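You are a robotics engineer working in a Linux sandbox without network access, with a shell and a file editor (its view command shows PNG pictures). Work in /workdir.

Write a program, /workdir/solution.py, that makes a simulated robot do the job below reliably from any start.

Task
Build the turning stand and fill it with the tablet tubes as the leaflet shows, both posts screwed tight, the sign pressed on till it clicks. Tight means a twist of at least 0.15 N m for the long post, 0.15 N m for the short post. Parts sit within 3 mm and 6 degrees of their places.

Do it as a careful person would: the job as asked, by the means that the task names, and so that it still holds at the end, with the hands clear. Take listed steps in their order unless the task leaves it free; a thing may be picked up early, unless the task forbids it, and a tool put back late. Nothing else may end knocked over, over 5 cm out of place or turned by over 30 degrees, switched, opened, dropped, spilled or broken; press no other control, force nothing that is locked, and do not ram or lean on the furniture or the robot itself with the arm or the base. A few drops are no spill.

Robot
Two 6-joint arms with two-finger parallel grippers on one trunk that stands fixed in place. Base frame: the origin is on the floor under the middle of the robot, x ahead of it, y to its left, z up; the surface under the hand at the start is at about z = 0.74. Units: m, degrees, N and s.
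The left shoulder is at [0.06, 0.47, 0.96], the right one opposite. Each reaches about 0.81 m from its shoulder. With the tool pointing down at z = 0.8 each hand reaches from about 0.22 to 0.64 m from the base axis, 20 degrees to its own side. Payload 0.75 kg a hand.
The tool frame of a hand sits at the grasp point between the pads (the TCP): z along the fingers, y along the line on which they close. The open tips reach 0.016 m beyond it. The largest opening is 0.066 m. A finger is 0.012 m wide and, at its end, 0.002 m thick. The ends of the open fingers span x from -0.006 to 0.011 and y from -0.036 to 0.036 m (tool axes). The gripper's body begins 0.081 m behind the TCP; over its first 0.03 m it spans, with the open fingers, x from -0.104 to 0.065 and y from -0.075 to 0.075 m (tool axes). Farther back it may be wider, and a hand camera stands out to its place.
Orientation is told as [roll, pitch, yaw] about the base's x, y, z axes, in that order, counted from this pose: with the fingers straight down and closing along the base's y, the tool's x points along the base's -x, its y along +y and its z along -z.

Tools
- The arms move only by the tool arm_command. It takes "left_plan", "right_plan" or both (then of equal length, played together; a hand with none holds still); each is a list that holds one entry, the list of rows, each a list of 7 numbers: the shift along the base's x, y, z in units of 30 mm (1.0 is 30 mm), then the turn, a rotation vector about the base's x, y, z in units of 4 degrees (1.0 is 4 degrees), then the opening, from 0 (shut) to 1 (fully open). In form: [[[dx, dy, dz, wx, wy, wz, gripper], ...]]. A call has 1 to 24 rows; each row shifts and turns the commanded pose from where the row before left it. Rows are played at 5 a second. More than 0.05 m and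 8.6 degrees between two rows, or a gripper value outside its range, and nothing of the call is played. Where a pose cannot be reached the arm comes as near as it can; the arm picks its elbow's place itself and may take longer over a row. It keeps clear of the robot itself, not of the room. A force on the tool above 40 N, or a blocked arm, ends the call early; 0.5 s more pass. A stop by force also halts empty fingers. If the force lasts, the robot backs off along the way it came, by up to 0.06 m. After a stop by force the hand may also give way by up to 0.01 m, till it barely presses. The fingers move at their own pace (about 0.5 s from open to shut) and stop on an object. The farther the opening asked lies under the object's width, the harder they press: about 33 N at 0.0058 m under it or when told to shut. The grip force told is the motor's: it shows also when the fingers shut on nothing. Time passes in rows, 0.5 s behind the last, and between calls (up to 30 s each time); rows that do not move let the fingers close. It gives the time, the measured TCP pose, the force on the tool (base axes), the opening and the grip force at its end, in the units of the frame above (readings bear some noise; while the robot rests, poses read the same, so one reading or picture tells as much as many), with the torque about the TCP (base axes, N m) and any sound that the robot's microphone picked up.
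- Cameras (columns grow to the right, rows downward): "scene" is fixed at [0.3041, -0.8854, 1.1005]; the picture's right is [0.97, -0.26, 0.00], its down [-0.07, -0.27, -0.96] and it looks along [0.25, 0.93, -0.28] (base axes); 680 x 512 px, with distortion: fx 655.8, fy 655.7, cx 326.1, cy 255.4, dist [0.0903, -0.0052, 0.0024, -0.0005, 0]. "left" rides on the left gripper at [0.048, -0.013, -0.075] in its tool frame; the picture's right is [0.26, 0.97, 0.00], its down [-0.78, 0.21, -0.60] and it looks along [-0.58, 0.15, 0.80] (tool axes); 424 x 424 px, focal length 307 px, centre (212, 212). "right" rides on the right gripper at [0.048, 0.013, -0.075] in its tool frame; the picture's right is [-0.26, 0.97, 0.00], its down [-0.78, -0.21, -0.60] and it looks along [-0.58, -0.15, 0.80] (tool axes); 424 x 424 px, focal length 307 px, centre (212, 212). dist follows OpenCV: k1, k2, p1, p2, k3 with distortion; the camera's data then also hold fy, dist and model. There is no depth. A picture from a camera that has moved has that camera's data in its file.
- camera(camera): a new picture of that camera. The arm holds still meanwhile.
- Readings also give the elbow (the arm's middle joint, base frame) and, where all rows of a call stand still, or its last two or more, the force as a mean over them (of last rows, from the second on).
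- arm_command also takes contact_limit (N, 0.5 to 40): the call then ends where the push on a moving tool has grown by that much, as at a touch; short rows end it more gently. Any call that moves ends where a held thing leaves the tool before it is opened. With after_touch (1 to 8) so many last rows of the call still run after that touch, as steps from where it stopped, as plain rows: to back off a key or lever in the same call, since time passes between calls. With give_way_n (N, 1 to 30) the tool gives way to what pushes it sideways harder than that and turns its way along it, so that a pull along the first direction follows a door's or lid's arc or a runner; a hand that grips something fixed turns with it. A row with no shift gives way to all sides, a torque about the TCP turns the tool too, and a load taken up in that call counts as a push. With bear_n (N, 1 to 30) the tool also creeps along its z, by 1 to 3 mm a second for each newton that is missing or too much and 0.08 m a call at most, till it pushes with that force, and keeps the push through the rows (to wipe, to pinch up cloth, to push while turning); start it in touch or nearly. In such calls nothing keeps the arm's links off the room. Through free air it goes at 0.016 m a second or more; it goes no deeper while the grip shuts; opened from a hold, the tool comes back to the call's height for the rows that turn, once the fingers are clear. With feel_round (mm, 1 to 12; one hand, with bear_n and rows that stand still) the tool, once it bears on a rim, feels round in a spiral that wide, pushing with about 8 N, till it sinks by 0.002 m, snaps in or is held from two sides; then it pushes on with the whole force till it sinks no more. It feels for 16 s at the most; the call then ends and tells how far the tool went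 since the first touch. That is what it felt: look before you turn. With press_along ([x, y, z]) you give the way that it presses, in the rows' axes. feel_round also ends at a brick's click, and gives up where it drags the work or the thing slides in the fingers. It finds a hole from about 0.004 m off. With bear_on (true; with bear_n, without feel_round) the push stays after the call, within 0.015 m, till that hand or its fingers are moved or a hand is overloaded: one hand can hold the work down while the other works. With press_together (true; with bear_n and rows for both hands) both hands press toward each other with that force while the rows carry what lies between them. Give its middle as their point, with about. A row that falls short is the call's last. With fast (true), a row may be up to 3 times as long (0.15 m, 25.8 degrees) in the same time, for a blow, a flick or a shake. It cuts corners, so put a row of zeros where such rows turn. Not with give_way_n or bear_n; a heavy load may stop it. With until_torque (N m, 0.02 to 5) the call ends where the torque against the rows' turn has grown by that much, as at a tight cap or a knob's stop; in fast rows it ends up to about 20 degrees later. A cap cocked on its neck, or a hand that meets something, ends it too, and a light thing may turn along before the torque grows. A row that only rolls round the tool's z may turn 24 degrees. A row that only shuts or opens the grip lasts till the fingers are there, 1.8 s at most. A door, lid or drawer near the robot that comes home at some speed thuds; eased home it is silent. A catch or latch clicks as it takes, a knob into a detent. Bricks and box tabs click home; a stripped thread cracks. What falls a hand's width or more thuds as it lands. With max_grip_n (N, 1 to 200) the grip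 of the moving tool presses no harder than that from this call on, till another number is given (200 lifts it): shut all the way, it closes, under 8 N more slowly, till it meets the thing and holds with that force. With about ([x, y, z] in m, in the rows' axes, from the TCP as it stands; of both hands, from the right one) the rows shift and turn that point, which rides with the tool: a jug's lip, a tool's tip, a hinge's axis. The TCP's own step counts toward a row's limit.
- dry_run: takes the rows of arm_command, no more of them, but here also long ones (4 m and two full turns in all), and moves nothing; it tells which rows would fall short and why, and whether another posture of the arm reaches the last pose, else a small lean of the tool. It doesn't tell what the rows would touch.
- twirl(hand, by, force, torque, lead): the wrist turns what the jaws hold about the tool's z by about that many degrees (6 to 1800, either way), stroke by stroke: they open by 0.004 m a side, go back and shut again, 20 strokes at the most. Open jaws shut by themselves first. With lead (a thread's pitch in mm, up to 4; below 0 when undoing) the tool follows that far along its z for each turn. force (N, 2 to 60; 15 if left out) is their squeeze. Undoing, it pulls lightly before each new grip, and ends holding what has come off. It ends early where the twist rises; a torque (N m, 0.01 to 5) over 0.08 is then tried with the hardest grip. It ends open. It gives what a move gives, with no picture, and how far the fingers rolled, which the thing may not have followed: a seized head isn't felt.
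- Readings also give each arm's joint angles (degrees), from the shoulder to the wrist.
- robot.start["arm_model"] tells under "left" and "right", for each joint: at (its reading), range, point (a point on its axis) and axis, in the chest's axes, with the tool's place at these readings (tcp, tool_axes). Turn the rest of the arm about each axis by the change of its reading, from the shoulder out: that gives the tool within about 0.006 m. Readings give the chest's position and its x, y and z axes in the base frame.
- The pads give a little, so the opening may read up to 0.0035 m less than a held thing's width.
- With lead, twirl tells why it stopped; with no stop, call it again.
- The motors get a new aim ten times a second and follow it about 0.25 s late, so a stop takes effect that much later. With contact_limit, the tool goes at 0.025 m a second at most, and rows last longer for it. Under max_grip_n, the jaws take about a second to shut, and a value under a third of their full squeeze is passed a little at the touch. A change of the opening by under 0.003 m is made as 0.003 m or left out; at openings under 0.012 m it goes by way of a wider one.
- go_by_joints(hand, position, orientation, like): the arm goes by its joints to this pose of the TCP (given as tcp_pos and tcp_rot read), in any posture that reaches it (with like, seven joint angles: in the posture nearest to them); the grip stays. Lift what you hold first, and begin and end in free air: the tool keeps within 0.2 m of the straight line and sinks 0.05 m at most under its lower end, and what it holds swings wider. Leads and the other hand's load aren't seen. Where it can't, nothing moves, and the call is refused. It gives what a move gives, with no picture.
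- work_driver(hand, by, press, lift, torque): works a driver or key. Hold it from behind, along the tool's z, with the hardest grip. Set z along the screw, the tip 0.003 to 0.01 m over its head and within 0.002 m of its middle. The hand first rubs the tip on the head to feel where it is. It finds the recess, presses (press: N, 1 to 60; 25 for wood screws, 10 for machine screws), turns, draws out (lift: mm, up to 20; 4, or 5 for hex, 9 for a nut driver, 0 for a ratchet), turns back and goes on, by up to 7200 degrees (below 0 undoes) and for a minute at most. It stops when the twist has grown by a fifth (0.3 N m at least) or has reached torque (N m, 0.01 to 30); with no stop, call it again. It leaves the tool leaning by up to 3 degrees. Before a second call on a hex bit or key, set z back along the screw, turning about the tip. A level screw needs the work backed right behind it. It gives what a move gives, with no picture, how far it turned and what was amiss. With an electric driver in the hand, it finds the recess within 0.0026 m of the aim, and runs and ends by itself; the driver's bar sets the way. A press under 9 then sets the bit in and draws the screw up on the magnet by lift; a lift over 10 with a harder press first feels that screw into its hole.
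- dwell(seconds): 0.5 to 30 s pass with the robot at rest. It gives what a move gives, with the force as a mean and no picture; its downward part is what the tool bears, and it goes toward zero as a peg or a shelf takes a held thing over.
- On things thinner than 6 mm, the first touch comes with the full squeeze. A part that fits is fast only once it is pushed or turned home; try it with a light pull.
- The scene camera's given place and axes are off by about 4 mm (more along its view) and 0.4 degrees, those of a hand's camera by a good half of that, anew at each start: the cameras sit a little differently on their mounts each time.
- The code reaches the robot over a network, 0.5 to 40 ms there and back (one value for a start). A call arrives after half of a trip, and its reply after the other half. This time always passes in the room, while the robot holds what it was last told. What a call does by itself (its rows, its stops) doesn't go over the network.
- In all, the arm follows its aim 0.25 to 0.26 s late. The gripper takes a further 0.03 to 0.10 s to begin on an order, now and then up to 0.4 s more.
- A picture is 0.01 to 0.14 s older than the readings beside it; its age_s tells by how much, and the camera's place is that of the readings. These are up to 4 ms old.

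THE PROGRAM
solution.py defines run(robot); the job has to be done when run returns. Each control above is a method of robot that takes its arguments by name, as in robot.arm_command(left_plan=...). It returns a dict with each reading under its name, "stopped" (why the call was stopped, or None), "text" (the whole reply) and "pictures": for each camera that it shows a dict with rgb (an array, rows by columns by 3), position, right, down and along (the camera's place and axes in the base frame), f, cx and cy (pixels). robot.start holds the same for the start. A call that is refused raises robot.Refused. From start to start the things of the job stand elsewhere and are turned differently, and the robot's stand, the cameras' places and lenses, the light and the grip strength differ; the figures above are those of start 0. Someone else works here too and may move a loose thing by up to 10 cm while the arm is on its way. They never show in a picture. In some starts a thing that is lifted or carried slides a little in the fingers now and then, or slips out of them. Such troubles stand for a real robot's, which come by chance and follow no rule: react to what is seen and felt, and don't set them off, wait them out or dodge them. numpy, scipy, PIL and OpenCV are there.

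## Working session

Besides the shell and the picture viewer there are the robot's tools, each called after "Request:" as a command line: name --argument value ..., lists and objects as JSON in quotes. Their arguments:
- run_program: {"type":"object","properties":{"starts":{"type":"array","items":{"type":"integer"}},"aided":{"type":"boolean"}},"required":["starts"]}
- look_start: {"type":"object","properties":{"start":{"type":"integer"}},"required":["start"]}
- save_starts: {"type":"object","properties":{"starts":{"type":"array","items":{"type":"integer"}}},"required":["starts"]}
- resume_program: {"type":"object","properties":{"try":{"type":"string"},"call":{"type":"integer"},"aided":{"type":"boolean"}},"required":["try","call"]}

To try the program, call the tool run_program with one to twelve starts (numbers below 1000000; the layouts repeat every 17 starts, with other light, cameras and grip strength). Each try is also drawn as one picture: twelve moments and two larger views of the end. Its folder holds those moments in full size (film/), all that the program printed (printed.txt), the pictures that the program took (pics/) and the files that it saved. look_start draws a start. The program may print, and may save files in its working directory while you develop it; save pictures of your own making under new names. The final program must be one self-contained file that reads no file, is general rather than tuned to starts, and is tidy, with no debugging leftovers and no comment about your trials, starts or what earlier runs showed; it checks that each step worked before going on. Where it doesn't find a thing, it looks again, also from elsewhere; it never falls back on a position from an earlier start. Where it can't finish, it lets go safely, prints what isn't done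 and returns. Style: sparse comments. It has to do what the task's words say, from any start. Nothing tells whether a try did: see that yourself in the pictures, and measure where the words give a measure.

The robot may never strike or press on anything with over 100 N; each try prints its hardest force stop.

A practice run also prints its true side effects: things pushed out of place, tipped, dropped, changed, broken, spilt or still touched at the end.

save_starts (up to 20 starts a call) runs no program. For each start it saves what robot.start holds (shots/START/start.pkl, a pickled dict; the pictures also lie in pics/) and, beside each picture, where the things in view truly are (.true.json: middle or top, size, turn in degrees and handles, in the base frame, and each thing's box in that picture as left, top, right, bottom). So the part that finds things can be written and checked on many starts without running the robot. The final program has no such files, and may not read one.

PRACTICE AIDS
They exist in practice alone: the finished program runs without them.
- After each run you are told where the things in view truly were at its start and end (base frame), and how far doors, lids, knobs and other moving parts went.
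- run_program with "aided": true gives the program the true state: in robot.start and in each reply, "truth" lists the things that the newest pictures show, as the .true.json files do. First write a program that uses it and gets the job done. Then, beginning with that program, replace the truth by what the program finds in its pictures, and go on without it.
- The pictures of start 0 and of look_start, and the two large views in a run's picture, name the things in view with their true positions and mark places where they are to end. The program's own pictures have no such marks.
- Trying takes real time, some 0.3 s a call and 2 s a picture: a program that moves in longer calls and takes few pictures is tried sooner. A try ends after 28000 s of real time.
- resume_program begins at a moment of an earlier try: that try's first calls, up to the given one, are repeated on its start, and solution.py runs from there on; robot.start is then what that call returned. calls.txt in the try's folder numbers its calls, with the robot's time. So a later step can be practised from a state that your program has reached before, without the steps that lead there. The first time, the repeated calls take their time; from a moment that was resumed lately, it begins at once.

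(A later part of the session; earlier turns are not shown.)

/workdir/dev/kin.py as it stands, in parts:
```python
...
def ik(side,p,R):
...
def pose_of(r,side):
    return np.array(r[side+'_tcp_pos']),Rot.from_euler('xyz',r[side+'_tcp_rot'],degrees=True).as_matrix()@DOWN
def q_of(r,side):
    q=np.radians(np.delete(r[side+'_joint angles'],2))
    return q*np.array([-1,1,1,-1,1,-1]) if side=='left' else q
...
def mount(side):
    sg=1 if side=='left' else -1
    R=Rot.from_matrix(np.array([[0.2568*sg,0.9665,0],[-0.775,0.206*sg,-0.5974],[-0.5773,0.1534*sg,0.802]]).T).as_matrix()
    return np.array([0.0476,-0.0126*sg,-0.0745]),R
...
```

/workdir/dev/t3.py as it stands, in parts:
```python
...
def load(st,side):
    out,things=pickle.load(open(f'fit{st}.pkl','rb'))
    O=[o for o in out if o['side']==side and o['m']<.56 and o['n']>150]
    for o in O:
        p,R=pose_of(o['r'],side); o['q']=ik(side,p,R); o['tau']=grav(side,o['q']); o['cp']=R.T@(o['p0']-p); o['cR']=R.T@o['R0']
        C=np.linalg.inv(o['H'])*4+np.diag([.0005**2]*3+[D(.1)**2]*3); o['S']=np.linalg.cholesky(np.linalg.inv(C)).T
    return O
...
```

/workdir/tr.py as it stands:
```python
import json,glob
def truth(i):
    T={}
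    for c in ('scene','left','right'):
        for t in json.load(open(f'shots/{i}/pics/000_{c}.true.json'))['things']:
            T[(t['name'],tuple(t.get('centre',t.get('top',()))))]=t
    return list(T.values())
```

View /workdir/start0/pics/000_scene.png

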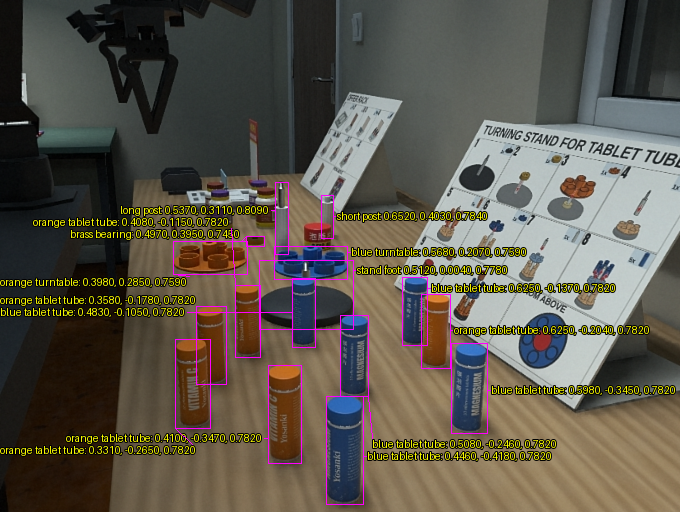

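```bash
cd /workdir; python3 -c "
from tr import truth
for t in truth(9): print(t)
"; ls shots/9/pics start0/pics pics v; cat start0/pics/000_scene.json | head -c 1500
```

```text
{'name': 'stand foot', 'centre': [0.397, 0.141, 0.778], 'size': [0.14, 0.14, 0.077], 'yaw': -165.0, 'tilt': 0, 'foot_top_z': [0.74, 0.817]}
{'name': 'brass bearing', 'centre': [0.409, 0.501, 0.745], 'size': [0.036, 0.036, 0.01], 'yaw': -1.0, 'tilt': 0, 'foot_top_z': [0.74, 0.75]}
{'name': 'orange turntable', 'centre': [0.452, 0.311, 0.759], 'size': [0.132, 0.132, 0.037], 'yaw': -88.0, 'tilt': 0, 'foot_top_z': [0.74, 0.777]}
{'name': 'orange tablet tube', 'centre': [0.316, -0.001, 0.782], 'size': [0.029, 0.029, 0.085], 'yaw': -157.0, 'tilt': 0, 'foot_top_z': [0.74, 0.825], 'box': [330, 0, 407, 22]}
{'name': 'orange tablet tube', 'centre': [0.494, -0.027, 0.782], 'size': [0.029, 0.029, 0.085], 'yaw': -23.0, 'tilt': 0, 'foot_top_z': [0.74, 0.825], 'box': [317, 169, 356, 228]}
{'name': 'orange tablet tube', 'centre': [0.352, -0.188, 0.782], 'size': [0.029, 0.029, 0.085], 'yaw': -11.0, 'tilt': 0, 'foot_top_z': [0.74, 0.825], 'box': [134, 82, 180, 136]}
{'name': 'orange tablet tube', 'centre': [0.412, -0.138, 0.782], 'size': [0.029, 0.029, 0.085], 'yaw': 122.0, 'tilt': 0, 'foot_top_z': [0.74, 0.825], 'box': [209, 124, 241, 182]}
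{'name': 'orange tablet tube', 'centre': [0.619, -0.056, 0.782], 'size': [0.029, 0.029, 0.085], 'yaw': -104.0, 'tilt': 0, 'foot_top_z': [0.74, 0.825], 'box': [304, 249, 343, 310]}
{'name': 'blue turntable', 'centre': [0.593, 0.112, 0.759], 'size': [0.132, 0.132, 0.037], 'yaw': 143.0, 'tilt': 0, 'foot_top_z': [0.74, 0.777]}
{'name': 'blue tablet tube', 'centre': [0.491, -0.291, 0.782], 'size': [0.029, 0.029, 0.085], 'yaw': 173.0, 'tilt': 0, 'foot_top_z': [0.74, 0.825], 'box': [106, 210, 141, 269]}
{'name': 'blue tablet tube', 'centre': [0.422, -0.025, 0.782], 'size': [0.029, 0.029, 0.085], 'yaw': -134.0, 'tilt': 0, 'foot_top_z': [0.74, 0.825], 'box': [319, 107, 340, 113]}
{'name': 'blue tablet tube', 'centre': [0.462, -0.207, 0.782], 'size': [0.029, 0.029, 0.085], 'yaw': -170.0, 'tilt': 0, 'foot_top_z': [0.74, 0.825], 'box': [158, 177, 193, 237]}
{'name': 'blue tablet tube', 'centre': [0.481, -0.14, 0.782], 'size': [0.029, 0.029, 0.085], 'yaw': -3.0, 'tilt': 0, 'foot_top_z': [0.74, 0.825], 'box': [224, 178, 252, 238]}
{'name': 'blue tablet tube', 'centre': [0.323, -0.137, 0.782], 'size': [0.029, 0.029, 0.085], 'yaw': -172.0, 'tilt': 0, 'foot_top_z': [0.74, 0.825], 'box': [179, 37, 219, 86]}
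{'name': 'long post', 'centre': [0.466, 0.456, 0.809], 'size': [0.025, 0.025, 0.139], 'yaw': -119.0, 'tilt': 0, 'foot_top_z': [0.74, 0.879]}
{'name': 'short post', 'centre': [0.322, 0.336, 0.784], 'size': [0.025, 0.025, 0.089], 'yaw': -16.0, 'tilt': 0, 'foot_top_z': [0.74, 0.829]}
pics:

shots/9/pics:
000_left.json
000_left.png
000_left.true.json
000_right.json
000_right.png
000_right.true.json
000_scene.json
000_scene.png
000_scene.true.json

start0/pics:
000_left.json
000_left.png
000_right.json
000_right.png
000_scene.json
000_scene.png

v:
a.png
h.png
lay.png
m0.png
m1.png
{"position": [0.3041, -0.8854, 1.1005], "right": [0.9668, -0.2557, 0.0], "down": [-0.0721, -0.2728, -0.9594], "along": [0.2453, 0.9275, -0.2822], "f": 655.8, "cx": 326.1, "cy": 255.4, "fy": 655.7, "dist": [0.0903, -0.0052, 0.0024, -0.0005, 0], "model": "radial", "age_s": 0.084}
```

```bash
mkdir -p /workdir/src && cd /workdir && cat > src/a_geom.py <<'EOF'
"""Builds the turning stand for tablet tubes and fills it."""
import itertools

import cv2
import numpy as np
from scipy import ndimage
from scipy.optimize import least_squares
from scipy.spatial.transform import Rotation

MM = 0.001
DEG = np.pi / 180
TABLE = 0.74
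UP = np.array([0.0, 0.0, 1.0])
norm = np.linalg.norm
inv = np.linalg.inv


# ---------------------------------------------------------------- geometry

def pose(p=(0, 0, 0), R=np.eye(3)):
    T = np.eye(4)
    T[:3, :3], T[:3, 3] = R, p
    return T


def turn(v):
    return cv2.Rodrigues(np.array(v, float))[0]


def turn_of(R):
    return Rotation.from_matrix(R[:3, :3]).as_rotvec()


def ry(a):
    c, s = np.cos(a), np.sin(a)
    return np.array([[c, 0, s], [0, 1, 0], [-s, 0, c]])


def rz(a):
    c, s = np.cos(a), np.sin(a)
    return np.array([[c, -s, 0], [s, c, 0], [0, 0, 1]])


def shifted(T, d):
    return pose(T[:3, 3] + d, T[:3, :3])


def apply(T, P):
    return P @ T[:3, :3].T + T[:3, 3]


def local(T, P):
    return (P - T[:3, 3]) @ T[:3, :3]


def heading(v):
    return np.arctan2(v[1], v[0])


def toward(a):
    return np.array([np.cos(a), np.sin(a), 0.0])


def wrap(a, period=2 * np.pi):
    return (a + period / 2) % period - period / 2


def swing(a, b):
    """The smallest rotation that takes the direction a to b."""
    axis = np.cross(a, b)
    return turn(axis / (norm(axis) + 1e-12) * np.arctan2(norm(axis), a @ b))


def between(A, B, s):
    return pose(A[:3, 3] + s * (B[:3, 3] - A[:3, 3]), turn(s * turn_of(B @ inv(A))) @ A[:3, :3])


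# ---------------------------------------------------------------- kinematics

UPPER_ARM = np.array([0.05955, 0.0, 0.3])
FOREARM = 0.3
HAND = 0.1998
JOINT_LOW = np.array([-170, -98, 19, -165, 8, -168]) * DEG
JOINT_HIGH = np.array([170, 98, 168, 165, 121, 168]) * DEG
# What is unknown about an arm: its base, joint offsets, bending under its weight, its camera's mount.
ARM_SPREAD = np.r_[[6 * MM] * 3, [0.4 * DEG] * 3, np.array([0.6, 0.6, 0.6, 3.5, 3.5, 3.5]) * DEG,
                   np.array([0.08, 0.08, 0.4, 0.4]) * DEG, [2.5 * MM] * 3, [0.3 * DEG] * 3]


class Chain:
    """One arm's geometry: as its motors tell it, and as it truly stands."""

    def __init__(self, side):
        self.side = side
        self.sign = 1 if side == "left" else -1
        self.shoulder = np.array([0.06, 0.47 * self.sign, 0.96])
        axes = [[0.2568 * self.sign, 0.9665, 0], [-0.775, 0.206 * self.sign, -0.5974],
                [-0.5773, 0.1534 * self.sign, 0.802]]
        self.mount = pose([0.0476, -0.0126 * self.sign, -0.0745], Rotation.from_matrix(np.transpose(axes)).as_matrix())
        self.errors = np.zeros(len(ARM_SPREAD))

    def links(self, q):
        """The tool's pose, a point on each joint's axis, and the axes."""
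        waist = rz(q[0])
        fore = waist @ ry(q[1] + q[2])
        rolled = fore @ rz(q[3])
        R = rolled @ ry(q[4]) @ rz(q[5])
        elbow = self.shoulder + waist @ ry(q[1]) @ UPPER_ARM
        wrist = elbow + FOREARM * fore[:, 2]
        return (pose(wrist + HAND * R[:, 2], R), np.array([self.shoulder, self.shoulder, elbow, wrist, wrist, wrist]),
                np.array([UP, waist[:, 1], waist[:, 1], fore[:, 2], rolled[:, 1], R[:, 2]]))

    def told(self, q):
        return self.links(q)[0]

    def joints(self, T):
        w = T[:3, 3] - HAND * T[:3, 2] - self.shoulder
        upper, crook = norm(UPPER_ARM), np.arctan2(UPPER_ARM[0], UPPER_ARM[2])
        c = np.clip((w @ w - upper ** 2 - FOREARM ** 2) / (2 * upper * FOREARM), -1, 1)
        bend = np.arccos(c)
        lift = np.arctan2(norm(w[:2]), w[2]) - np.arctan2(FOREARM * np.sin(bend), upper + FOREARM * c)
        M = (rz(heading(w)) @ ry(lift + bend)).T @ T[:3, :3]
        return np.array([heading(w), lift - crook, bend + crook, np.arctan2(M[1, 2], M[0, 2]),
                         np.arccos(np.clip(M[2, 2], -1, 1)), np.arctan2(M[2, 1], -M[2, 0])])

    def weight(self, q):
        """The torque of the arm's weight on each joint."""
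        T, P, A = self.links(q)
        centres = np.array([(P[1] + 2 * P[2]) / 3, 0.65 * P[2] + 0.35 * P[3], 0.16 * P[2] + 0.84 * P[3],
                            P[3] + T[:3, :3] @ [-0.012, 0, 0.085]])
        borne = np.array([0.8, 0.8, 0.32, 0.9]) * (np.array([1, 2, 3, 5]) >= np.arange(6)[:, None])
        lever = borne @ centres - borne.sum(1)[:, None] * P
        return 9.81 * (A[:, 1] * lever[:, 0] - A[:, 0] * lever[:, 1])

    def bent(self, q, e):
        return e[6:12] + np.r_[0, e[12:16], 0] * self.weight(q)

    def base(self, e):
        return pose(self.shoulder + e[:3], turn(e[3:6])) @ pose(-self.shoulder)

    def true(self, q, e=None):
        e = self.errors if e is None else e
        return self.base(e) @ self.told(q + self.bent(q, e))

    def lens(self, e=None):
        e = self.errors if e is None else e
        return pose(self.mount[:3, 3] + e[16:19], turn(e[19:22]) @ self.mount[:3, :3])

    def solve(self, T):
        """The joint readings at which the tool truly is at T, or None."""
        straight = self.joints(inv(self.base(self.errors)) @ T)
        q = straight - self.bent(straight - self.errors[6:12], self.errors)
        return q if np.all((q > JOINT_LOW) & (q < JOINT_HIGH)) else None
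EOF
python3 - <<'EOF'
import pickle
s=pickle.load(open('/workdir/shots/9/start.pkl','rb'))
print(s.keys())
for side in ('left','right'):
    m=s['arm_model'][side]
    print(side, s[side+'_joint angles'])
    for k,v in m.items(): print(' ',k,v)
EOF
```

```text
dict_keys(['stopped', 'text', 't', 'left_tcp_pos', 'left_tcp_rot', 'left_contact_force', 'left_torque', 'left_width', 'left_gripper_force', 'left_joint angles', 'left_elbow', 'right_tcp_pos', 'right_tcp_rot', 'right_contact_force', 'right_torque', 'right_width', 'right_gripper_force', 'right_joint angles', 'right_elbow', 'chest position', 'chest axes', 'pictures', 'arm_model'])
left [51.0, 12.4, 0.0, 85.1, 0.1, 83.8, 50.7]
  at [51.01, 12.39, 0.0, 85.11, 0.08, 83.8, 50.67]
  range [[-175.0, 175.0], [-104.0, 70.0], [0.0, 0.0], [2.0, 178.0], [-175.0, 175.0], [-105.0, 126.0], [-175.0, 175.0]]
  point [[0.06, 0.47, -0.048], [0.06, 0.47, 0.0], [0.06, 0.47, 0.0], [0.1371, 0.3748, 0.2802], [0.2619, 0.2206, 0.2541], [0.3242, 0.1436, 0.2411], [0.3226, 0.1453, 0.1364]]
  axis [[0.0, 0.0, -1.0], [0.7773, 0.6292, 0.0], [0.0, 0.0, 0.0], [0.7773, 0.6292, 0.0], [-0.6238, 0.7706, 0.1305], [0.7771, 0.6293, -0.0013], [0.0154, -0.0168, 0.9997]]
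  slides [False, False, False, False, False, False, False]
  tcp [0.3212, 0.1469, 0.0414]
  tool_axes [[-0.9999, 0.0049, 0.0147], [0.0051, 0.9998, 0.0168], [-0.0146, 0.0168, -0.9998]]
right [52.4, 18.9, 0.0, 75.1, 0.0, 87.2, 52.0]
  at [52.43, 18.94, 0.0, 75.05, 0.04, 87.25, 52.04]
  range [[-175.0, 175.0], [-104.0, 70.0], [0.0, 0.0], [2.0, 178.0], [-175.0, 175.0], [-105.0, 126.0], [-175.0, 175.0]]
  point [[0.06, -0.47, -0.0481], [0.06, -0.47, 0.0], [0.06, -0.47, 0.0], [0.1537, -0.3482, 0.2644], [0.2754, -0.19, 0.2505], [0.3362, -0.111, 0.2435], [0.3348, -0.1127, 0.1388]]
  axis [[0.0, 0.0, 1.0], [-0.7926, 0.6098, 0.0], [0.0, 0.0, 0.0], [-0.7926, 0.6098, 0.0], [0.6083, 0.7906, -0.0697], [-0.7925, 0.6098, 0.0007], [-0.0137, -0.0167, -0.9998]]
  slides [False, False, False, False, False, False, False]
  tcp [0.3336, -0.1143, 0.0438]
  tool_axes [[-0.9999, -0.0057, 0.0131], [-0.006, 0.9998, -0.0166], [-0.013, -0.0167, -0.9998]]
```

```bash
cd /workdir && sed -i 's/JOINT_HIGH = np.array(\[170, 98,/JOINT_HIGH = np.array([170, 67,/' src/a_geom.py && cat > src/b_arm.py <<'EOF'


# ---------------------------------------------------------------- moving an arm

SAG = np.array([0, -0.14, -0.125, -0.6, -0.4, -3.0]) * DEG
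STICTION = np.array([0.43, 0.8, 0.62, 0.35, 0.25, 0.43]) * DEG
FULL_OPENING = 0.066


class Arm(Chain):
    """Plays joint paths, leading each soft joint by its sag and its friction."""

    def __init__(self, robot, side):
        super().__init__(side)
        self.robot = robot
        self.opening = FULL_OPENING
        self.lead = np.c_[np.zeros(6), STICTION]
        self.lead_cov = np.array([np.diag([0.3 * DEG, 0.15 * s]) ** 2 for s in STICTION])
        self.way = np.zeros(6)
        self.note(robot.start)
        self.lose_aim()

    def note(self, reply):
        R = Rotation.from_euler("xyz", reply[self.side + "_tcp_rot"], degrees=True).as_matrix()
        self.q = self.joints(pose(reply[self.side + "_tcp_pos"], R @ np.diag([-1, 1, -1])))
        self.width = reply[self.side + "_width"]
        self.force = np.array(reply[self.side + "_contact_force"])
        self.reply = reply
        return reply

    @property
    def tool(self):
        return self.true(self.q)

    def lose_aim(self):
        self.aim, self.aim_known = self.aim_for(self.q), False
        self.lead_cov[:, 0, 0] += DEG ** 2

    def aim_for(self, q):
        return q + SAG * self.weight(q) + self.lead[:, 0] + self.way * self.lead[:, 1]

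    def renew_aim(self):
        """Rows are relative, so after a stop only an absolute move tells where the command lies."""
        self.lead[:, 0], self.way = 0, np.zeros(6)
        aim = self.aim_for(self.q)
        T = self.told(aim)
        angles = Rotation.from_matrix(T[:3, :3] @ np.diag([-1, 1, -1])).as_euler("xyz", degrees=True)
        reply = self.note(self.robot.go_by_joints(hand=self.side, position=T[:3, 3].tolist(),
                                                  orientation=angles.tolist(), like=self.reply[self.side + "_joint angles"]))
        self.aim, self.aim_known = aim, not reply["stopped"]

    def play(self, aims, **options):
        poses = [self.told(q) for q in [self.aim, *aims]]
        rows = [[*((B - A)[:3, 3] / 0.03).tolist(), *(turn_of(B @ inv(A)) / (4 * DEG)).tolist(), self.opening / FULL_OPENING]
                for A, B in zip(poses, poses[1:])]
        for i in range(0, len(rows), 24):
            if self.note(self.robot.arm_command(**{self.side + "_plan": [rows[i:i + 24]]}, **options))["stopped"]:
                self.lose_aim()
                return False
        self.aim = aims[-1]
        return True

    def follow(self, path, learn=True, **options):
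        aims, start = [], self.q
        for a, b in zip([start, *path], path):
            self.way = np.clip(self.way + (b - a) / (0.02 * DEG), -1, 1)
            aims.append(self.aim_for(b))
        done = self.play(aims + aims[-1:], **options)
        self.lead_cov[:, 0, 0] += (0.01 * DEG + min(0.01 * norm(self.q - start), 0.2 * DEG)) ** 2
        if done and learn:
            for j, miss in enumerate(path[-1] - self.q):
                h = np.array([1, self.way[j]])
                gain = self.lead_cov[j] @ h / (h @ self.lead_cov[j] @ h + (0.03 * DEG) ** 2)
                self.lead[j] += gain * miss
                self.lead_cov[j] -= np.outer(gain, h @ self.lead_cov[j])
        return done

    def travel(self, q, pace=1.0):
        """Goes straight in joint space, easing in and out."""
        samples = [self.told(a) for a in np.linspace(self.q, q, 9)]
        rows = 8 * max(max(norm((B - A)[:3, 3]) / 0.036, norm(turn_of(B @ inv(A))) / (7 * DEG))
                       for A, B in zip(samples, samples[1:])) / pace
        speed = np.r_[0.25, 0.6, np.ones(int(max(rows - 1, 0))), 0.65, 0.35, 0.12, 0.03]
        return self.follow([self.q + s * (q - self.q) for s in np.cumsum(speed) / speed.sum()])

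    def line(self, T, step=6 * MM, **options):
        start = self.tool
        rows = max(norm((T - start)[:3, 3]) / step, norm(turn_of(T @ inv(start))) / (4 * DEG))
        speed = np.r_[0.1, 0.5, np.ones(int(rows)), 0.4, 0.1]
        path = [self.solve(between(start, T, s)) for s in np.cumsum(speed) / speed.sum()]
        return all(q is not None for q in path) and self.follow(path, **options)

    def grip(self, opening, **options):
        self.opening = float(np.clip(opening, 0, FULL_OPENING))
        return self.play([self.aim] * 2, **options)
EOF
cat > build.sh <<'EOF'
#!/bin/bash
# usage: build.sh file...   (concatenates into solution.py)
cd /workdir; cat "$@" > solution.py; python3 -m py_compile solution.py
EOF
cat > dev/p1.py <<'EOF'

import pickle
np.set_printoptions(precision=2,suppress=True,linewidth=200,floatmode='fixed',sign=' ')
def hand(arm,p,tilt=0,az=0):
    return pose(p,rz(heading(np.array(p)-arm.shoulder)+az*DEG)@ry(np.pi-tilt*DEG))
def err(arm,T): 
    M=arm.tool; return np.r_[(M-T)[:3,3]/MM,turn_of(M@inv(T))/DEG]
def run(robot):
    X=pickle.load(open('/workdir/dev/X1.pkl','rb'))[9]
    a=Arm(robot,'left'); a.errors=X['left'][:22]
    a.renew_aim()
    rng=np.random.default_rng(0); log=[]
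    def rec(tag,T):
        q=a.solve(T); print(tag,'%.1f'%a.reply['t'],err(a,T),(q-a.q)/DEG,a.way.round().astype(int)); log.append((tag,T,q,a.q.copy(),a.aim.copy(),a.way.copy()))
    for i in range(7):
        ang=rng.uniform(-55,0)*DEG; r=rng.uniform(.35,.52)
        T=hand(a,a.shoulder+r*toward(ang)+[0,0,rng.uniform(0,.04)],rng.choice([0,25]),rng.uniform(-30,30))
        a.travel(a.solve(T)); rec('trav',T)
        for k in range(3):
            a.follow([a.solve(T)]); rec('  set',T)
        for k in range(2):
            T=shifted(T,[0,0,-.015]); a.line(T,4*MM); rec(' down',T)
        T=shifted(T,[*rng.normal(0,.001,2),-.004]); a.line(T,4*MM); rec(' side',T)
        T=shifted(T,[0,0,.02]); a.line(T,4*MM); rec('   up',T)
        print(a.lead.T/DEG)
    pickle.dump(log,open('log.pkl','wb'))
EOF
chmod +x build.sh; ./build.sh src/a_geom.py src/b_arm.py dev/p1.py
```

```text
(no output)
```

Request:
run_program --starts '[9]' --aided true

```text
start 9: the program ran to its end; ended at 101 s after 57 calls; force stops 0; side effects: none; picture: runs/007_start9/film.png
truly, at the start (base frame, m): stand foot middle [0.397, 0.141, 0.778], turned -165.0 degrees; brass bearing middle [0.409, 0.501, 0.745], turned -1.0 degrees; orange turntable middle [0.452, 0.311, 0.759], turned -88.0 degrees; orange tablet tube middle [0.316, -0.001, 0.782], turned -157.0 degrees; orange tablet tube middle [0.494, -0.027, 0.782], turned -23.0 degrees; orange tablet tube middle [0.352, -0.188, 0.782], turned -11.0 degrees; orange tablet tube middle [0.412, -0.138, 0.782], turned 122.0 degrees; orange tablet tube middle [0.619, -0.056, 0.782], turned -104.0 degrees; blue turntable middle [0.593, 0.112, 0.759], turned 143.0 degrees; blue tablet tube middle [0.491, -0.291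, 0.782], turned 173.0 degrees; blue tablet tube middle [0.422, -0.025, 0.782], turned -134.0 degrees; blue tablet tube middle [0.462, -0.207, 0.782], turned -170.0 degrees; blue tablet tube middle [0.481, -0.14, 0.782], turned -3.0 degrees; blue tablet tube middle [0.323, -0.137, 0.782], turned -172.0 degrees; long post middle [0.466, 0.456, 0.809], turned -119.0 degrees; short post middle [0.322, 0.336, 0.784], turned -16.0 degrees
truly, at the end (base frame, m): stand foot middle [0.397, 0.141, 0.778], turned -165.0 degrees; brass bearing middle [0.409, 0.501, 0.745], turned -1.0 degrees; orange turntable middle [0.452, 0.311, 0.759], turned -88.0 degrees; orange tablet tube middle [0.316, -0.001, 0.782], turned -157.0 degrees; orange tablet tube middle [0.494, -0.027, 0.782], turned -23.0 degrees; orange tablet tube middle [0.352, -0.188, 0.782], turned -11.0 degrees; orange tablet tube middle [0.412, -0.138, 0.782], turned 122.0 degrees; orange tablet tube middle [0.619, -0.056, 0.782], turned -104.0 degrees; blue turntable middle [0.593, 0.112, 0.759], turned 143.0 degrees; blue tablet tube middle [0.491, -0.291, 0.782], turned 173.0 degrees; blue tablet tube middle [0.422, -0.025, 0.782], turned -134.0 degrees; blue tablet tube middle [0.462, -0.207, 0.782], turned -170.0 degrees; blue tablet tube middle [0.481, -0.14, 0.782], turned -3.0 degrees; blue tablet tube middle [0.323, -0.137, 0.782], turned -172.0 degrees; long post middle [0.466, 0.456, 0.809], turned -119.0 degrees; short post middle [0.322, 0.336, 0.784], turned -16.0 degrees
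 -1  1 -1  1  1]
  set 64.1 [ 0.95  0.06  0.34 -0.10 -0.13 -0.20] [-0.09 -0.08  0.15  0.25  0.10 -0.38] [ 1 -1  1 -1  1  1]
 down 66.2 [ 0.25 -0.69  1.52 -0.22 -0.15 -0.42] [-0.08  0.14  0.07  0.54  0.02 -0.73] [-1  1  1  1 -1 -1]
 down 68.5 [ 0.53 -0.46 -0.08  0.06  0.10  0.01] [ 0.08 -0.15  0.24 -0.10 -0.20  0.11] [-1  1  1  1 -1 -1]
 side 70.3 [-0.32  1.73 -1.73 -0.14  0.05  0.25] [-0.24 -0.08 -0.21  0.14  0.25 -0.02] [ 1  1  1  1 -1 -1]
   up 72.8 [ 0.75 -0.69  0.21  0.31 -0.02 -0.33] [ 0.16 -0.11  0.18 -0.28 -0.05 -0.11] [-1 -1 -1 -1  1  1]
[[ 0.03 -0.21  0.13  0.13 -0.01 -0.58]
 [ 0.25  0.59  0.44  0.05  0.06  0.25]]
trav 75.4 [ 0.16  0.97 -0.99 -0.25  0.16  0.55] [-0.18 -0.09 -0.07  0.14  0.08  0.36] [-1 -1  1 -1 -1  1]
  set 76.3 [-0.57 -0.53 -0.44  0.15  0.01 -0.22] [ 0.13  0.02 -0.10 -0.14  0.03 -0.04] [-1 -1 -1  1  1  1]
  set 77.2 [ 0.45 -0.92  0.20  0.08 -0.38 -0.25] [ 0.16  0.05 -0.13 -0.18  0.43 -0.02] [ 1  0 -1 -1  1 -1]
  set 78.2 [-0.67 -0.50 -0.62 -0.34  0.30  0.11] [-0.08 -0.04 -0.02  0.51 -0.14 -0.17] [ 1  1 -1 -1  1 -1]
 down 80.3 [ 0.98  0.40  0.37 -0.02 -0.06  0.15] [-0.07 -0.09  0.17 -0.04 -0.01  0.10] [-1  1  1  1 -1 -1]
 down 82.4 [-0.63  0.52  0.71  0.20  0.21 -0.08] [-0.00  0.08  0.13 -0.15 -0.46 -0.01] [-1  1  1 -1 -1  1]
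 side 84.2 [-1.01  0.02 -0.75  0.13 -0.26 -0.36] [ 0.05  0.18 -0.47 -0.08  0.51 -0.30] [ 1  1  1 -1 -1  1]
   up 86.7 [ 0.44  0.49  0.35  0.15  0.31  0.24] [-0.00 -0.17  0.39 -0.24 -0.55  0.37] [ 1 -1 -1 -1  1 -1]
[[-0.06 -0.31  0.19 -0.04 -0.27 -0.15]
 [ 0.26  0.59  0.45  0.04  0.06  0.25]]
trav 89.2 [-0.96  0.95 -0.48 -0.18  0.16 -0.08] [-0.18  0.17 -0.32  0.47  0.07 -0.48] [-1  1 -1 -1  1  1]
  set 90.2 [ 0.49 -0.85  1.54 -0.01  0.02 -0.04] [ 0.05 -0.06  0.39 -0.02 -0.33  0.06] [-1  1 -1  1  1 -1]
  set 91.1 [-0.06 -0.56  0.52 -0.15 -0.27 -0.04] [ 0.08  0.13 -0.14 -0.02  0.33  0.02] [ 1 -1  1  0 -1  1]
  set 92.0 [ 0.60  0.61  0.32 -0.08 -0.30 -0.10] [-0.11  0.12 -0.17  0.04  0.33 -0.29] [ 1  1 -1 -1  1  1]
 down 94.2 [-0.06 -0.64 -0.97 -0.11 -0.32 -0.07] [ 0.12  0.01 -0.32 -0.06  0.64 -0.00] [-1  1  1 -1 -1  1]
 down 96.3 [ 0.50  0.12  0.80  0.20  0.05  0.05] [ 0.02 -0.05  0.29 -0.30 -0.37  0.28] [ 1  1  1 -1 -1  1]
 side 98.0 [ 0.74 -0.09 -0.49  0.09  0.12  0.14] [-0.02 -0.21  0.23 -0.12 -0.15  0.21] [ 1  1  1 -1 -1  1]
   up 100.6 [ 0.73 -0.10 -0.07 -0.11  0.05  0.25] [-0.05 -0.11  0.11  0.04  0.03  0.20] [ 0 -1 -1  1  1 -1]
[[-0.16 -0.29  0.14  0.14  0.06 -0.24]
 [ 0.26  0.59  0.44  0.04  0.05  0.24]]
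```

```bash
cd /workdir && python3 - <<'EOF'
import pickle,numpy as np,importlib
exec(open('src/a_geom.py').read()+open('src/b_arm.py').read())
np.set_printoptions(precision=2,suppress=True,linewidth=200,floatmode='fixed',sign=' ')
L=pickle.load(open('runs/007_start9/log.pkl','rb')); c=Chain('left')
for p,e in zip(L[7:32],L[8:33]):
    tag,T,qd,q,aim,way=e
    print(tag,'daim',(aim-p[4])/DEG,'dq',(q-p[3])/DEG,'u',(aim-q-SAG*c.weight(q))/DEG)
EOF
```

```text
trav daim [  5.74   7.44 -18.62  -0.04  12.40  -0.87] dq [  5.40   6.52 -18.71   0.07  12.80  -0.08] u [ 0.25  0.53 -0.35 -0.03 -0.15 -0.39]
  set daim [-0.86 -1.55  1.03 -0.19 -0.67 -0.19] dq [-0.43 -0.43  0.16 -0.08 -0.55 -0.27] u [-0.18 -0.59  0.53 -0.13 -0.27 -0.31]
  set daim [ 0.70  1.39 -0.45  0.02  0.32  0.66] dq [ 0.22  0.09  0.25 -0.18 -0.19  0.16] u [ 0.31  0.71 -0.17  0.07  0.25  0.20]
  set daim [-0.44  0.05 -0.58  0.19  0.17 -0.64] dq [ 0.01  0.12 -0.26  0.01  0.37  0.08] u [-0.14  0.64 -0.49  0.25  0.04 -0.52]
 down daim [-0.16  0.46  3.10  0.09 -2.99 -0.07] dq [-0.19  0.52  2.09  0.24 -2.73 -0.15] u [-0.10  0.58  0.52  0.10 -0.21 -0.44]
 down daim [ 0.70  0.55  2.12 -0.20 -2.63 -0.01] dq [ 0.29  0.38  2.37 -0.10 -2.89  0.01] u [ 0.30  0.75  0.26 -0.01  0.05 -0.46]
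 side daim [-0.94  0.42  0.16  0.15 -0.44 -0.31] dq [-0.46  0.78  0.02  0.15 -0.35 -0.68] u [-0.18  0.41  0.40 -0.01 -0.04 -0.10]
   up daim [ 0.52 -2.27 -3.55 -0.19  3.78  0.82] dq [ 0.07 -1.12 -2.72 -0.05  3.81  0.13] u [ 0.27 -0.76 -0.43 -0.15 -0.07  0.60]
trav daim [-39.15   8.13  -7.30  -0.34   0.19  16.36] dq [-38.67   7.00  -7.87  -0.58   0.38  16.57] u [-0.20  0.48  0.15  0.11 -0.26  0.39]
  set daim [ 0.32 -1.28  1.48  0.39 -0.49 -0.80] dq [-0.06 -0.02  1.21  0.48 -0.94 -0.30] u [ 0.19 -0.77  0.41  0.01  0.19 -0.11]
  set daim [ 0.31 -0.04 -1.21 -0.28  0.63  0.71] dq [ 0.08 -0.06 -0.67 -0.23  1.00  0.05] u [ 0.42 -0.76 -0.13 -0.03 -0.19  0.55]
  set daim [ 0.01  1.30  0.81 -0.00 -0.29  0.05] dq [ 0.03  0.01  0.01  0.04 -0.32 -0.05] u [ 0.39  0.53  0.67 -0.07 -0.15  0.64]
 down daim [-0.32  0.61  2.00 -0.02 -2.56  0.06] dq [-0.01  0.57  1.90 -0.06 -2.44  0.48] u [ 0.08  0.57  0.77 -0.02 -0.27  0.22]
 down daim [-0.17  0.76  1.89  0.08 -2.60 -0.87] dq [ 0.01  1.08  1.37 -0.06 -2.27 -0.12] u [-0.09  0.26  1.28  0.12 -0.60 -0.54]
 side daim [ 0.57 -1.38  1.02  0.11 -0.99 -0.05] dq [ 0.13 -0.26  1.49  0.33 -1.34 -0.58] u [ 0.36 -0.87  0.80 -0.10 -0.26 -0.01]
   up daim [-0.40 -0.93 -3.38 -0.27  3.62  0.93] dq [-0.01 -1.20 -1.91 -0.14  2.91  0.33] u [-0.03 -0.61 -0.66 -0.22  0.45  0.59]
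trav daim [ -3.64 -33.61  42.46   7.47 -31.76 -14.05] dq [ -3.73 -34.23  41.23   7.51 -31.03 -13.55] u [ 0.06 -0.58  0.59 -0.31 -0.16  0.08]
  set daim [ 0.81  1.35  0.21 -0.33 -0.29  0.80] dq [ 0.53  0.74  0.22 -0.81 -0.49  0.87] u [ 0.34  0.04  0.58  0.17  0.04  0.00]
  set daim [-0.71 -1.63 -0.19  0.44  0.29 -1.04] dq [-0.10 -0.99 -0.03  0.33  0.61 -0.78] u [-0.27 -0.62  0.42  0.27 -0.28 -0.26]
  set daim [-0.10  1.36  0.20  0.15 -0.37  0.60] dq [-0.01  0.31  0.05  0.01 -0.41  0.43] u [-0.37  0.44  0.57  0.41 -0.24 -0.09]
 down daim [-0.08  1.12  1.96  0.53 -3.05 -1.29] dq [-0.27  1.29  2.00  0.89 -3.24 -0.84] u [-0.18  0.27  0.51  0.05 -0.05 -0.53]
 down daim [ 0.62  1.15  1.80  0.32 -2.94 -0.74] dq [ 0.06  1.05  1.95  0.62 -2.79 -1.39] u [ 0.37  0.38  0.35 -0.26 -0.20  0.12]
 side daim [ 0.19  0.50  0.25 -0.31 -0.93  1.05] dq [ 0.30  0.50  0.40 -0.53 -1.38  1.06] u [ 0.27  0.39  0.20 -0.04  0.26  0.12]
   up daim [-0.61 -2.86 -3.43 -0.53  4.51  0.63] dq [-0.11 -1.74 -2.73 -0.49  4.52  0.45] u [-0.23 -0.75 -0.48 -0.08  0.24  0.30]
trav daim [ 55.44  25.55 -34.27  -0.19   9.23   0.41] dq [ 54.93  24.64 -34.00  -0.21   9.56   0.71] u [ 0.28  0.64 -0.72 -0.07 -0.10 -0.01]
```

```bash
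cd /workdir && ls runs/006_start9; cat runs/006_start9/solution.py 2>/dev/null | head -50; head -c 1500 runs/007_start9/calls.txt; python3 - <<'EOF'
import pickle,numpy as np
L=pickle.load(open('runs/006_start9/log.pkl','rb')); print(type(L),len(L)); print(L[0] if isinstance(L,list) else L.keys())
EOF
```

```text
calls.txt
film
film.png
log.pkl
pics
printed.txt
solution.py
import sys; sys.path.insert(0,'/workdir/dev')
from kin import *
import pickle,time
D=np.radians
def run(robot):
    log=[]; rng=np.random.default_rng(1)
    A={s:Simple(robot,s) for s in ('left','right')}
    def rec(side,tag):
        a=A[side]; log.append(dict(side=side,tag=tag,r={k:v for k,v in a.r.items() if k not in('pictures','truth')},qc=ik(side,a.p,a.R)))
    for side,a in A.items():
        sg=1 if side=='left' else -1
        p=np.array([0.33,0.47*sg,1.08]); a.go(p,DOWN); a.r=robot.go_by_joints(hand=side,position=p.tolist(),orientation=[0,0,0]); rec(side,'anchor')
    for side,a in A.items():
        sg=1 if side=='left' else -1; n=0
        while n<14:
            p=np.array([rng.uniform(.28,.62),sg*rng.uniform(.05,.42),rng.uniform(.95,1.08)])
            R=tool(side,p,rng.uniform(-15,45),rng.uniform(-60,60),rng.uniform(-45,45)); q=ik(side,p,R)
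            if q is None or q[2]<D(35) or q[4]<0.3 or q[4]>2.1: continue
            n+=1
            s=rng.choice([-1,1],6)
            for k in (1,-1):
                a.go(*fk(side,q-k*s*D(2.5)),hold=1); a.go(*fk(side,q)); rec(side,('edge',k*s,0)); a.go(a.p,a.R); rec(side,('edge',k*s,1))
            if n%7==0:
                a.go(a.p,a.R,hold=20); rec(side,('edge',k*s,2))
                for i in range(12): q=q-s*D(.04); a.go(*fk(side,q)); rec(side,('creep',-s,i))
        p=np.array([0.33,0.47*sg,1.08]); a.go(p,DOWN)
    pickle.dump(dict(log=log),open('log.pkl','wb'))
1 0.8 s go_by_joints
2 3.7 s arm_command
3 4.6 s arm_command
4 5.6 s arm_command
5 6.5 s arm_command
6 8.6 s arm_command
7 10.8 s arm_command
8 12.5 s arm_command
9 14.8 s arm_command
10 17.0 s arm_command
11 17.9 s arm_command
12 18.9 s arm_command
13 19.8 s arm_command
14 21.9 s arm_command
15 24.1 s arm_command
16 25.8 s arm_command
17 28.4 s arm_command
18 31.7 s arm_command
19 32.6 s arm_command
20 33.6 s arm_command
21 34.5 s arm_command
22 36.6 s arm_command
23 39.0 s arm_command
24 40.7 s arm_command
25 43.2 s arm_command
26 45.6 s arm_command
27 46.5 s arm_command
28 47.5 s arm_command
29 48.4 s arm_command
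30 50.5 s arm_command
31 52.7 s arm_command
32 54.2 s arm_command
33 56.7 s arm_command
34 61.3 s arm_command
35 62.2 s arm_command
36 63.1 s arm_command
37 64.1 s arm_command
38 66.2 s arm_command
39 68.5 s arm_command
40 70.3 s arm_command
41 72.8 s arm_command
42 75.4 s arm_command
43 76.3 s arm_command
44 77.2 s arm_command
45 78.2 s arm_command
46 80.3 s arm_command
47 82.4 s arm_command
48 84.2 s arm_command
49 86.7 s arm_command
50 89.2 s arm_command
51 90.2 s arm_command
52 91.1 s arm_command
53 92.0 s arm_command
54 94.2 s arm_command
55 96.3 s arm_command
56 98.0 s arm_command
57 100.6 s arm_command
<class 'dict'> 1
dict_keys(['log'])
```

```bash
cd /workdir && python3 - <<'EOF'
import pickle,numpy as np,sys
sys.path.insert(0,'dev')
import kin
exec(open('src/a_geom.py').read()+open('src/b_arm.py').read())
np.set_printoptions(precision=2,suppress=True,linewidth=200,floatmode='fixed',sign=' ')
L=pickle.load(open('runs/006_start9/log.pkl','rb'))['log']; c=Chain('left')
L=[e for e in L if e['side']=='left']
for e in L[13:43]:
    q=kin.ik('left',*kin.pose_of(e['r'],'left')); qj=kin.q_of(e['r'],'left')
    print(e['tag'][0],e['tag'][2],'u*s',(e['qc']-q-SAG*c.weight(q))/DEG*e['tag'][1],'q-qj',(q-qj)/DEG, '%.0f'%(q[2]/DEG))
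EOF
```

```text
edge 0 u*s [ 0.42  0.69  0.49  0.27 -0.00  0.06] q-qj [ 0.06 -0.04 -0.06  0.03  0.04 -0.09] 72
edge 1 u*s [ 0.38  0.57  0.44  0.09 -0.05  0.02] q-qj [ 0.01 -0.02 -0.00  0.11 -0.01 -0.05] 72
edge 0 u*s [ 0.07  0.50  0.03  0.37 -0.09  0.24] q-qj [-0.03 -0.03  0.02  0.07 -0.05 -0.09] 72
edge 1 u*s [ 0.04  0.45 -0.08  0.23 -0.19  0.27] q-qj [-0.01 -0.08  0.14  0.02 -0.05 -0.06] 72
edge 0 u*s [ 0.50  0.27  1.17  0.23  0.51  0.01] q-qj [ 0.02 -0.10  0.02  0.02 -0.09 -0.02] 99
edge 1 u*s [ 0.46  0.16  1.04  0.18  0.47  0.04] q-qj [-0.02  0.01 -0.06 -0.03  0.06 -0.05] 99
edge 0 u*s [-0.29  0.37  0.83  0.11  0.39  1.00] q-qj [ 0.01 -0.06  0.01 -0.02 -0.11 -0.00] 101
edge 1 u*s [-0.33  0.34  0.78  0.13  0.31  0.94] q-qj [ 0.05 -0.09  0.06 -0.03 -0.02 -0.06] 101
edge 0 u*s [ 0.19  0.61  0.68  0.12  0.34  0.18] q-qj [ 0.00 -0.08 -0.03 -0.05 -0.06 -0.02] 58
edge 1 u*s [ 0.20  0.33  0.71 -0.05  0.20  0.24] q-qj [ 0.00 -0.00 -0.06 -0.02 -0.02 -0.08] 58
edge 0 u*s [ 0.12  1.23 -0.06  0.26 -0.01  0.33] q-qj [ 0.02 -0.01 -0.01  0.07 -0.04 -0.12] 58
edge 1 u*s [ 0.13  1.18 -0.08  0.15 -0.20  0.39] q-qj [ 0.03  0.03 -0.03 -0.01 -0.03 -0.06] 58
edge 0 u*s [-0.03  0.38  0.10 -0.23  0.64  0.01] q-qj [ 0.04 -0.06  0.06 -0.14 -0.06  0.11] 96
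edge 1 u*s [-0.03  0.35  0.04 -0.32  0.52  0.03] q-qj [ 0.03  0.01  0.02 -0.13 -0.05 -0.00] 96
edge 0 u*s [ 0.05  0.47  0.63  0.30  0.11  0.22] q-qj [-0.05 -0.02 -0.00 -0.01  0.08  0.05] 97
edge 1 u*s [ 0.01  0.22  0.37 -0.10  0.08  0.01] q-qj [ 0.02  0.02 -0.06 -0.01  0.05 -0.07] 97
edge 2 u*s [-0.06  0.24  0.33 -0.16 -0.08 -0.06] q-qj [-0.05  0.01 -0.00  0.05 -0.11 -0.03] 97
creep 0 u*s [-0.03  0.27  0.34 -0.13 -0.02 -0.03] q-qj [-0.06  0.02  0.06  0.06 -0.09 -0.05] 97
creep 1 u*s [ 0.01  0.28  0.33 -0.09  0.05  0.01] q-qj [-0.06  0.05  0.02  0.06 -0.06 -0.05] 97
creep 2 u*s [ 0.04  0.33  0.38 -0.06  0.08  0.03] q-qj [-0.07  0.03  0.03  0.07 -0.06 -0.06] 97
creep 3 u*s [ 0.18  0.29  0.14  0.22  0.27  0.35] q-qj [ 0.02  0.02 -0.05 -0.17  0.08  0.21] 96
creep 4 u*s [ 0.18  0.34  0.21  0.15  0.22  0.28] q-qj [-0.01  0.01  0.08 -0.06 -0.01  0.11] 96
creep 5 u*s [ 0.20  0.39  0.27  0.18 -0.23  0.24] q-qj [ 0.07  0.00  0.10 -0.05 -0.10  0.03] 96
creep 6 u*s [ 0.22  0.43  0.30  0.20 -0.32  0.20] q-qj [ 0.04  0.00  0.09 -0.03 -0.03 -0.05] 96
creep 7 u*s [ 0.26  0.47  0.34  0.24 -0.28  0.24] q-qj [ 0.04  0.00  0.09 -0.03 -0.03 -0.05] 96
creep 8 u*s [ 0.29  0.49  0.38  0.27 -0.26  0.27] q-qj [ 0.03 -0.08  0.09 -0.03 -0.04 -0.06] 96
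creep 9 u*s [ 0.32  0.50  0.34  0.31 -0.17  0.30] q-qj [ 0.03 -0.05  0.01 -0.02  0.00 -0.07] 96
creep 10 u*s [ 0.36  0.53  0.39  0.35 -0.15  0.34] q-qj [ 0.03 -0.04  0.02 -0.02 -0.02 -0.07] 96
creep 11 u*s [ 0.32  0.56  0.39  0.40 -0.09  0.41] q-qj [ 0.05 -0.03 -0.02 -0.14  0.01  0.06] 96
edge 0 u*s [ 0.11  0.68  0.32  0.24 -0.28  0.60] q-qj [ 0.07  0.02  0.01 -0.02 -0.02  0.00] 68
```

```bash
cd /workdir && cat > dev/p0.py <<'EOF'

import pickle
np.set_printoptions(precision=2,suppress=True,linewidth=200,floatmode='fixed',sign=' ')
def hand(arm,p,tilt=0,az=0):
    return pose(p,rz(heading(np.array(p)-arm.shoulder)+az*DEG)@ry(np.pi-tilt*DEG))
def err(arm,T): 
    M=arm.tool; return np.r_[(M-T)[:3,3]/MM,turn_of(M@inv(T))/DEG]
def say(*a): print(*a,file=open('log.txt','a'))
EOF
cat > dev/p1.py <<'EOF'
def run(robot):
    a=Arm(robot,'left'); a.renew_aim()
    T=hand(a,[.42,.2,.96]); a.travel(a.solve(T))
    def rec(tag):
        M=a.told(a.q+SAG*a.weight(a.q)); A=a.told(a.aim)
        say(tag,(a.aim-a.q-SAG*a.weight(a.q))/DEG,(M-A)[:3,3]/MM,turn_of(M@inv(A))/DEG,a.force)
    q0=a.aim.copy(); s=np.array([1,1,-1,1,1,1])*DEG
    for i in range(6):
        a.play(list(np.linspace(a.aim,q0+3*s,7)[1:])); rec('A')
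        a.play(list(np.linspace(a.aim,q0,7)[1:])); rec('B')
    for i in range(24):
        a.play([a.aim-.05*s]); rec('creep.05')
    for i in range(14):
        a.play([a.aim-.3*s]); rec('creep.3')
    for i in range(14):
        a.play(list(np.linspace(a.aim,a.aim+.5*s,11)[1:])); rec('ramp.5')
    for i in range(6):
        a.play([a.aim]*5); rec('hold')
EOF
./build.sh src/a_geom.py src/b_arm.py dev/p0.py dev/p1.py
```

```text
(no output)
```

Request:
run_program --starts '[9]' --aided true

```text
start 9: the program ran to its end; ended at 97 s after 72 calls; force stops 0; side effects: none; picture: runs/008_start9/film.png
truly, at the start (base frame, m): stand foot middle [0.397, 0.141, 0.778], turned -165.0 degrees; brass bearing middle [0.409, 0.501, 0.745], turned -1.0 degrees; orange turntable middle [0.452, 0.311, 0.759], turned -88.0 degrees; orange tablet tube middle [0.316, -0.001, 0.782], turned -157.0 degrees; orange tablet tube middle [0.494, -0.027, 0.782], turned -23.0 degrees; orange tablet tube middle [0.352, -0.188, 0.782], turned -11.0 degrees; orange tablet tube middle [0.412, -0.138, 0.782], turned 122.0 degrees; orange tablet tube middle [0.619, -0.056, 0.782], turned -104.0 degrees; blue turntable middle [0.593, 0.112, 0.759], turned 143.0 degrees; blue tablet tube middle [0.491, -0.291, 0.782], turned 173.0 degrees; blue tablet tube middle [0.422, -0.025, 0.782], turned -134.0 degrees; blue tablet tube middle [0.462, -0.207, 0.782], turned -170.0 degrees; blue tablet tube middle [0.481, -0.14, 0.782], turned -3.0 degrees; blue tablet tube middle [0.323, -0.137, 0.782], turned -172.0 degrees; long post middle [0.466, 0.456, 0.809], turned -119.0 degrees; short post middle [0.322, 0.336, 0.784], turned -16.0 degrees
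truly, at the end (base frame, m): stand foot middle [0.397, 0.141, 0.778], turned -165.0 degrees; brass bearing middle [0.409, 0.501, 0.745], turned -1.0 degrees; orange turntable middle [0.452, 0.311, 0.759], turned -88.0 degrees; orange tablet tube middle [0.316, -0.001, 0.782], turned -157.0 degrees; orange tablet tube middle [0.494, -0.027, 0.782], turned -23.0 degrees; orange tablet tube middle [0.352, -0.188, 0.782], turned -11.0 degrees; orange tablet tube middle [0.412, -0.138, 0.782], turned 122.0 degrees; orange tablet tube middle [0.619, -0.056, 0.782], turned -104.0 degrees; blue turntable middle [0.593, 0.112, 0.759], turned 143.0 degrees; blue tablet tube middle [0.491, -0.291, 0.782], turned 173.0 degrees; blue tablet tube middle [0.422, -0.025, 0.782], turned -134.0 degrees; blue tablet tube middle [0.462, -0.207, 0.782], turned -170.0 degrees; blue tablet tube middle [0.481, -0.14, 0.782], turned -3.0 degrees; blue tablet tube middle [0.323, -0.137, 0.782], turned -172.0 degrees; long post middle [0.466, 0.456, 0.809], turned -119.0 degrees; short post middle [0.322, 0.336, 0.784], turned -16.0 degrees
```

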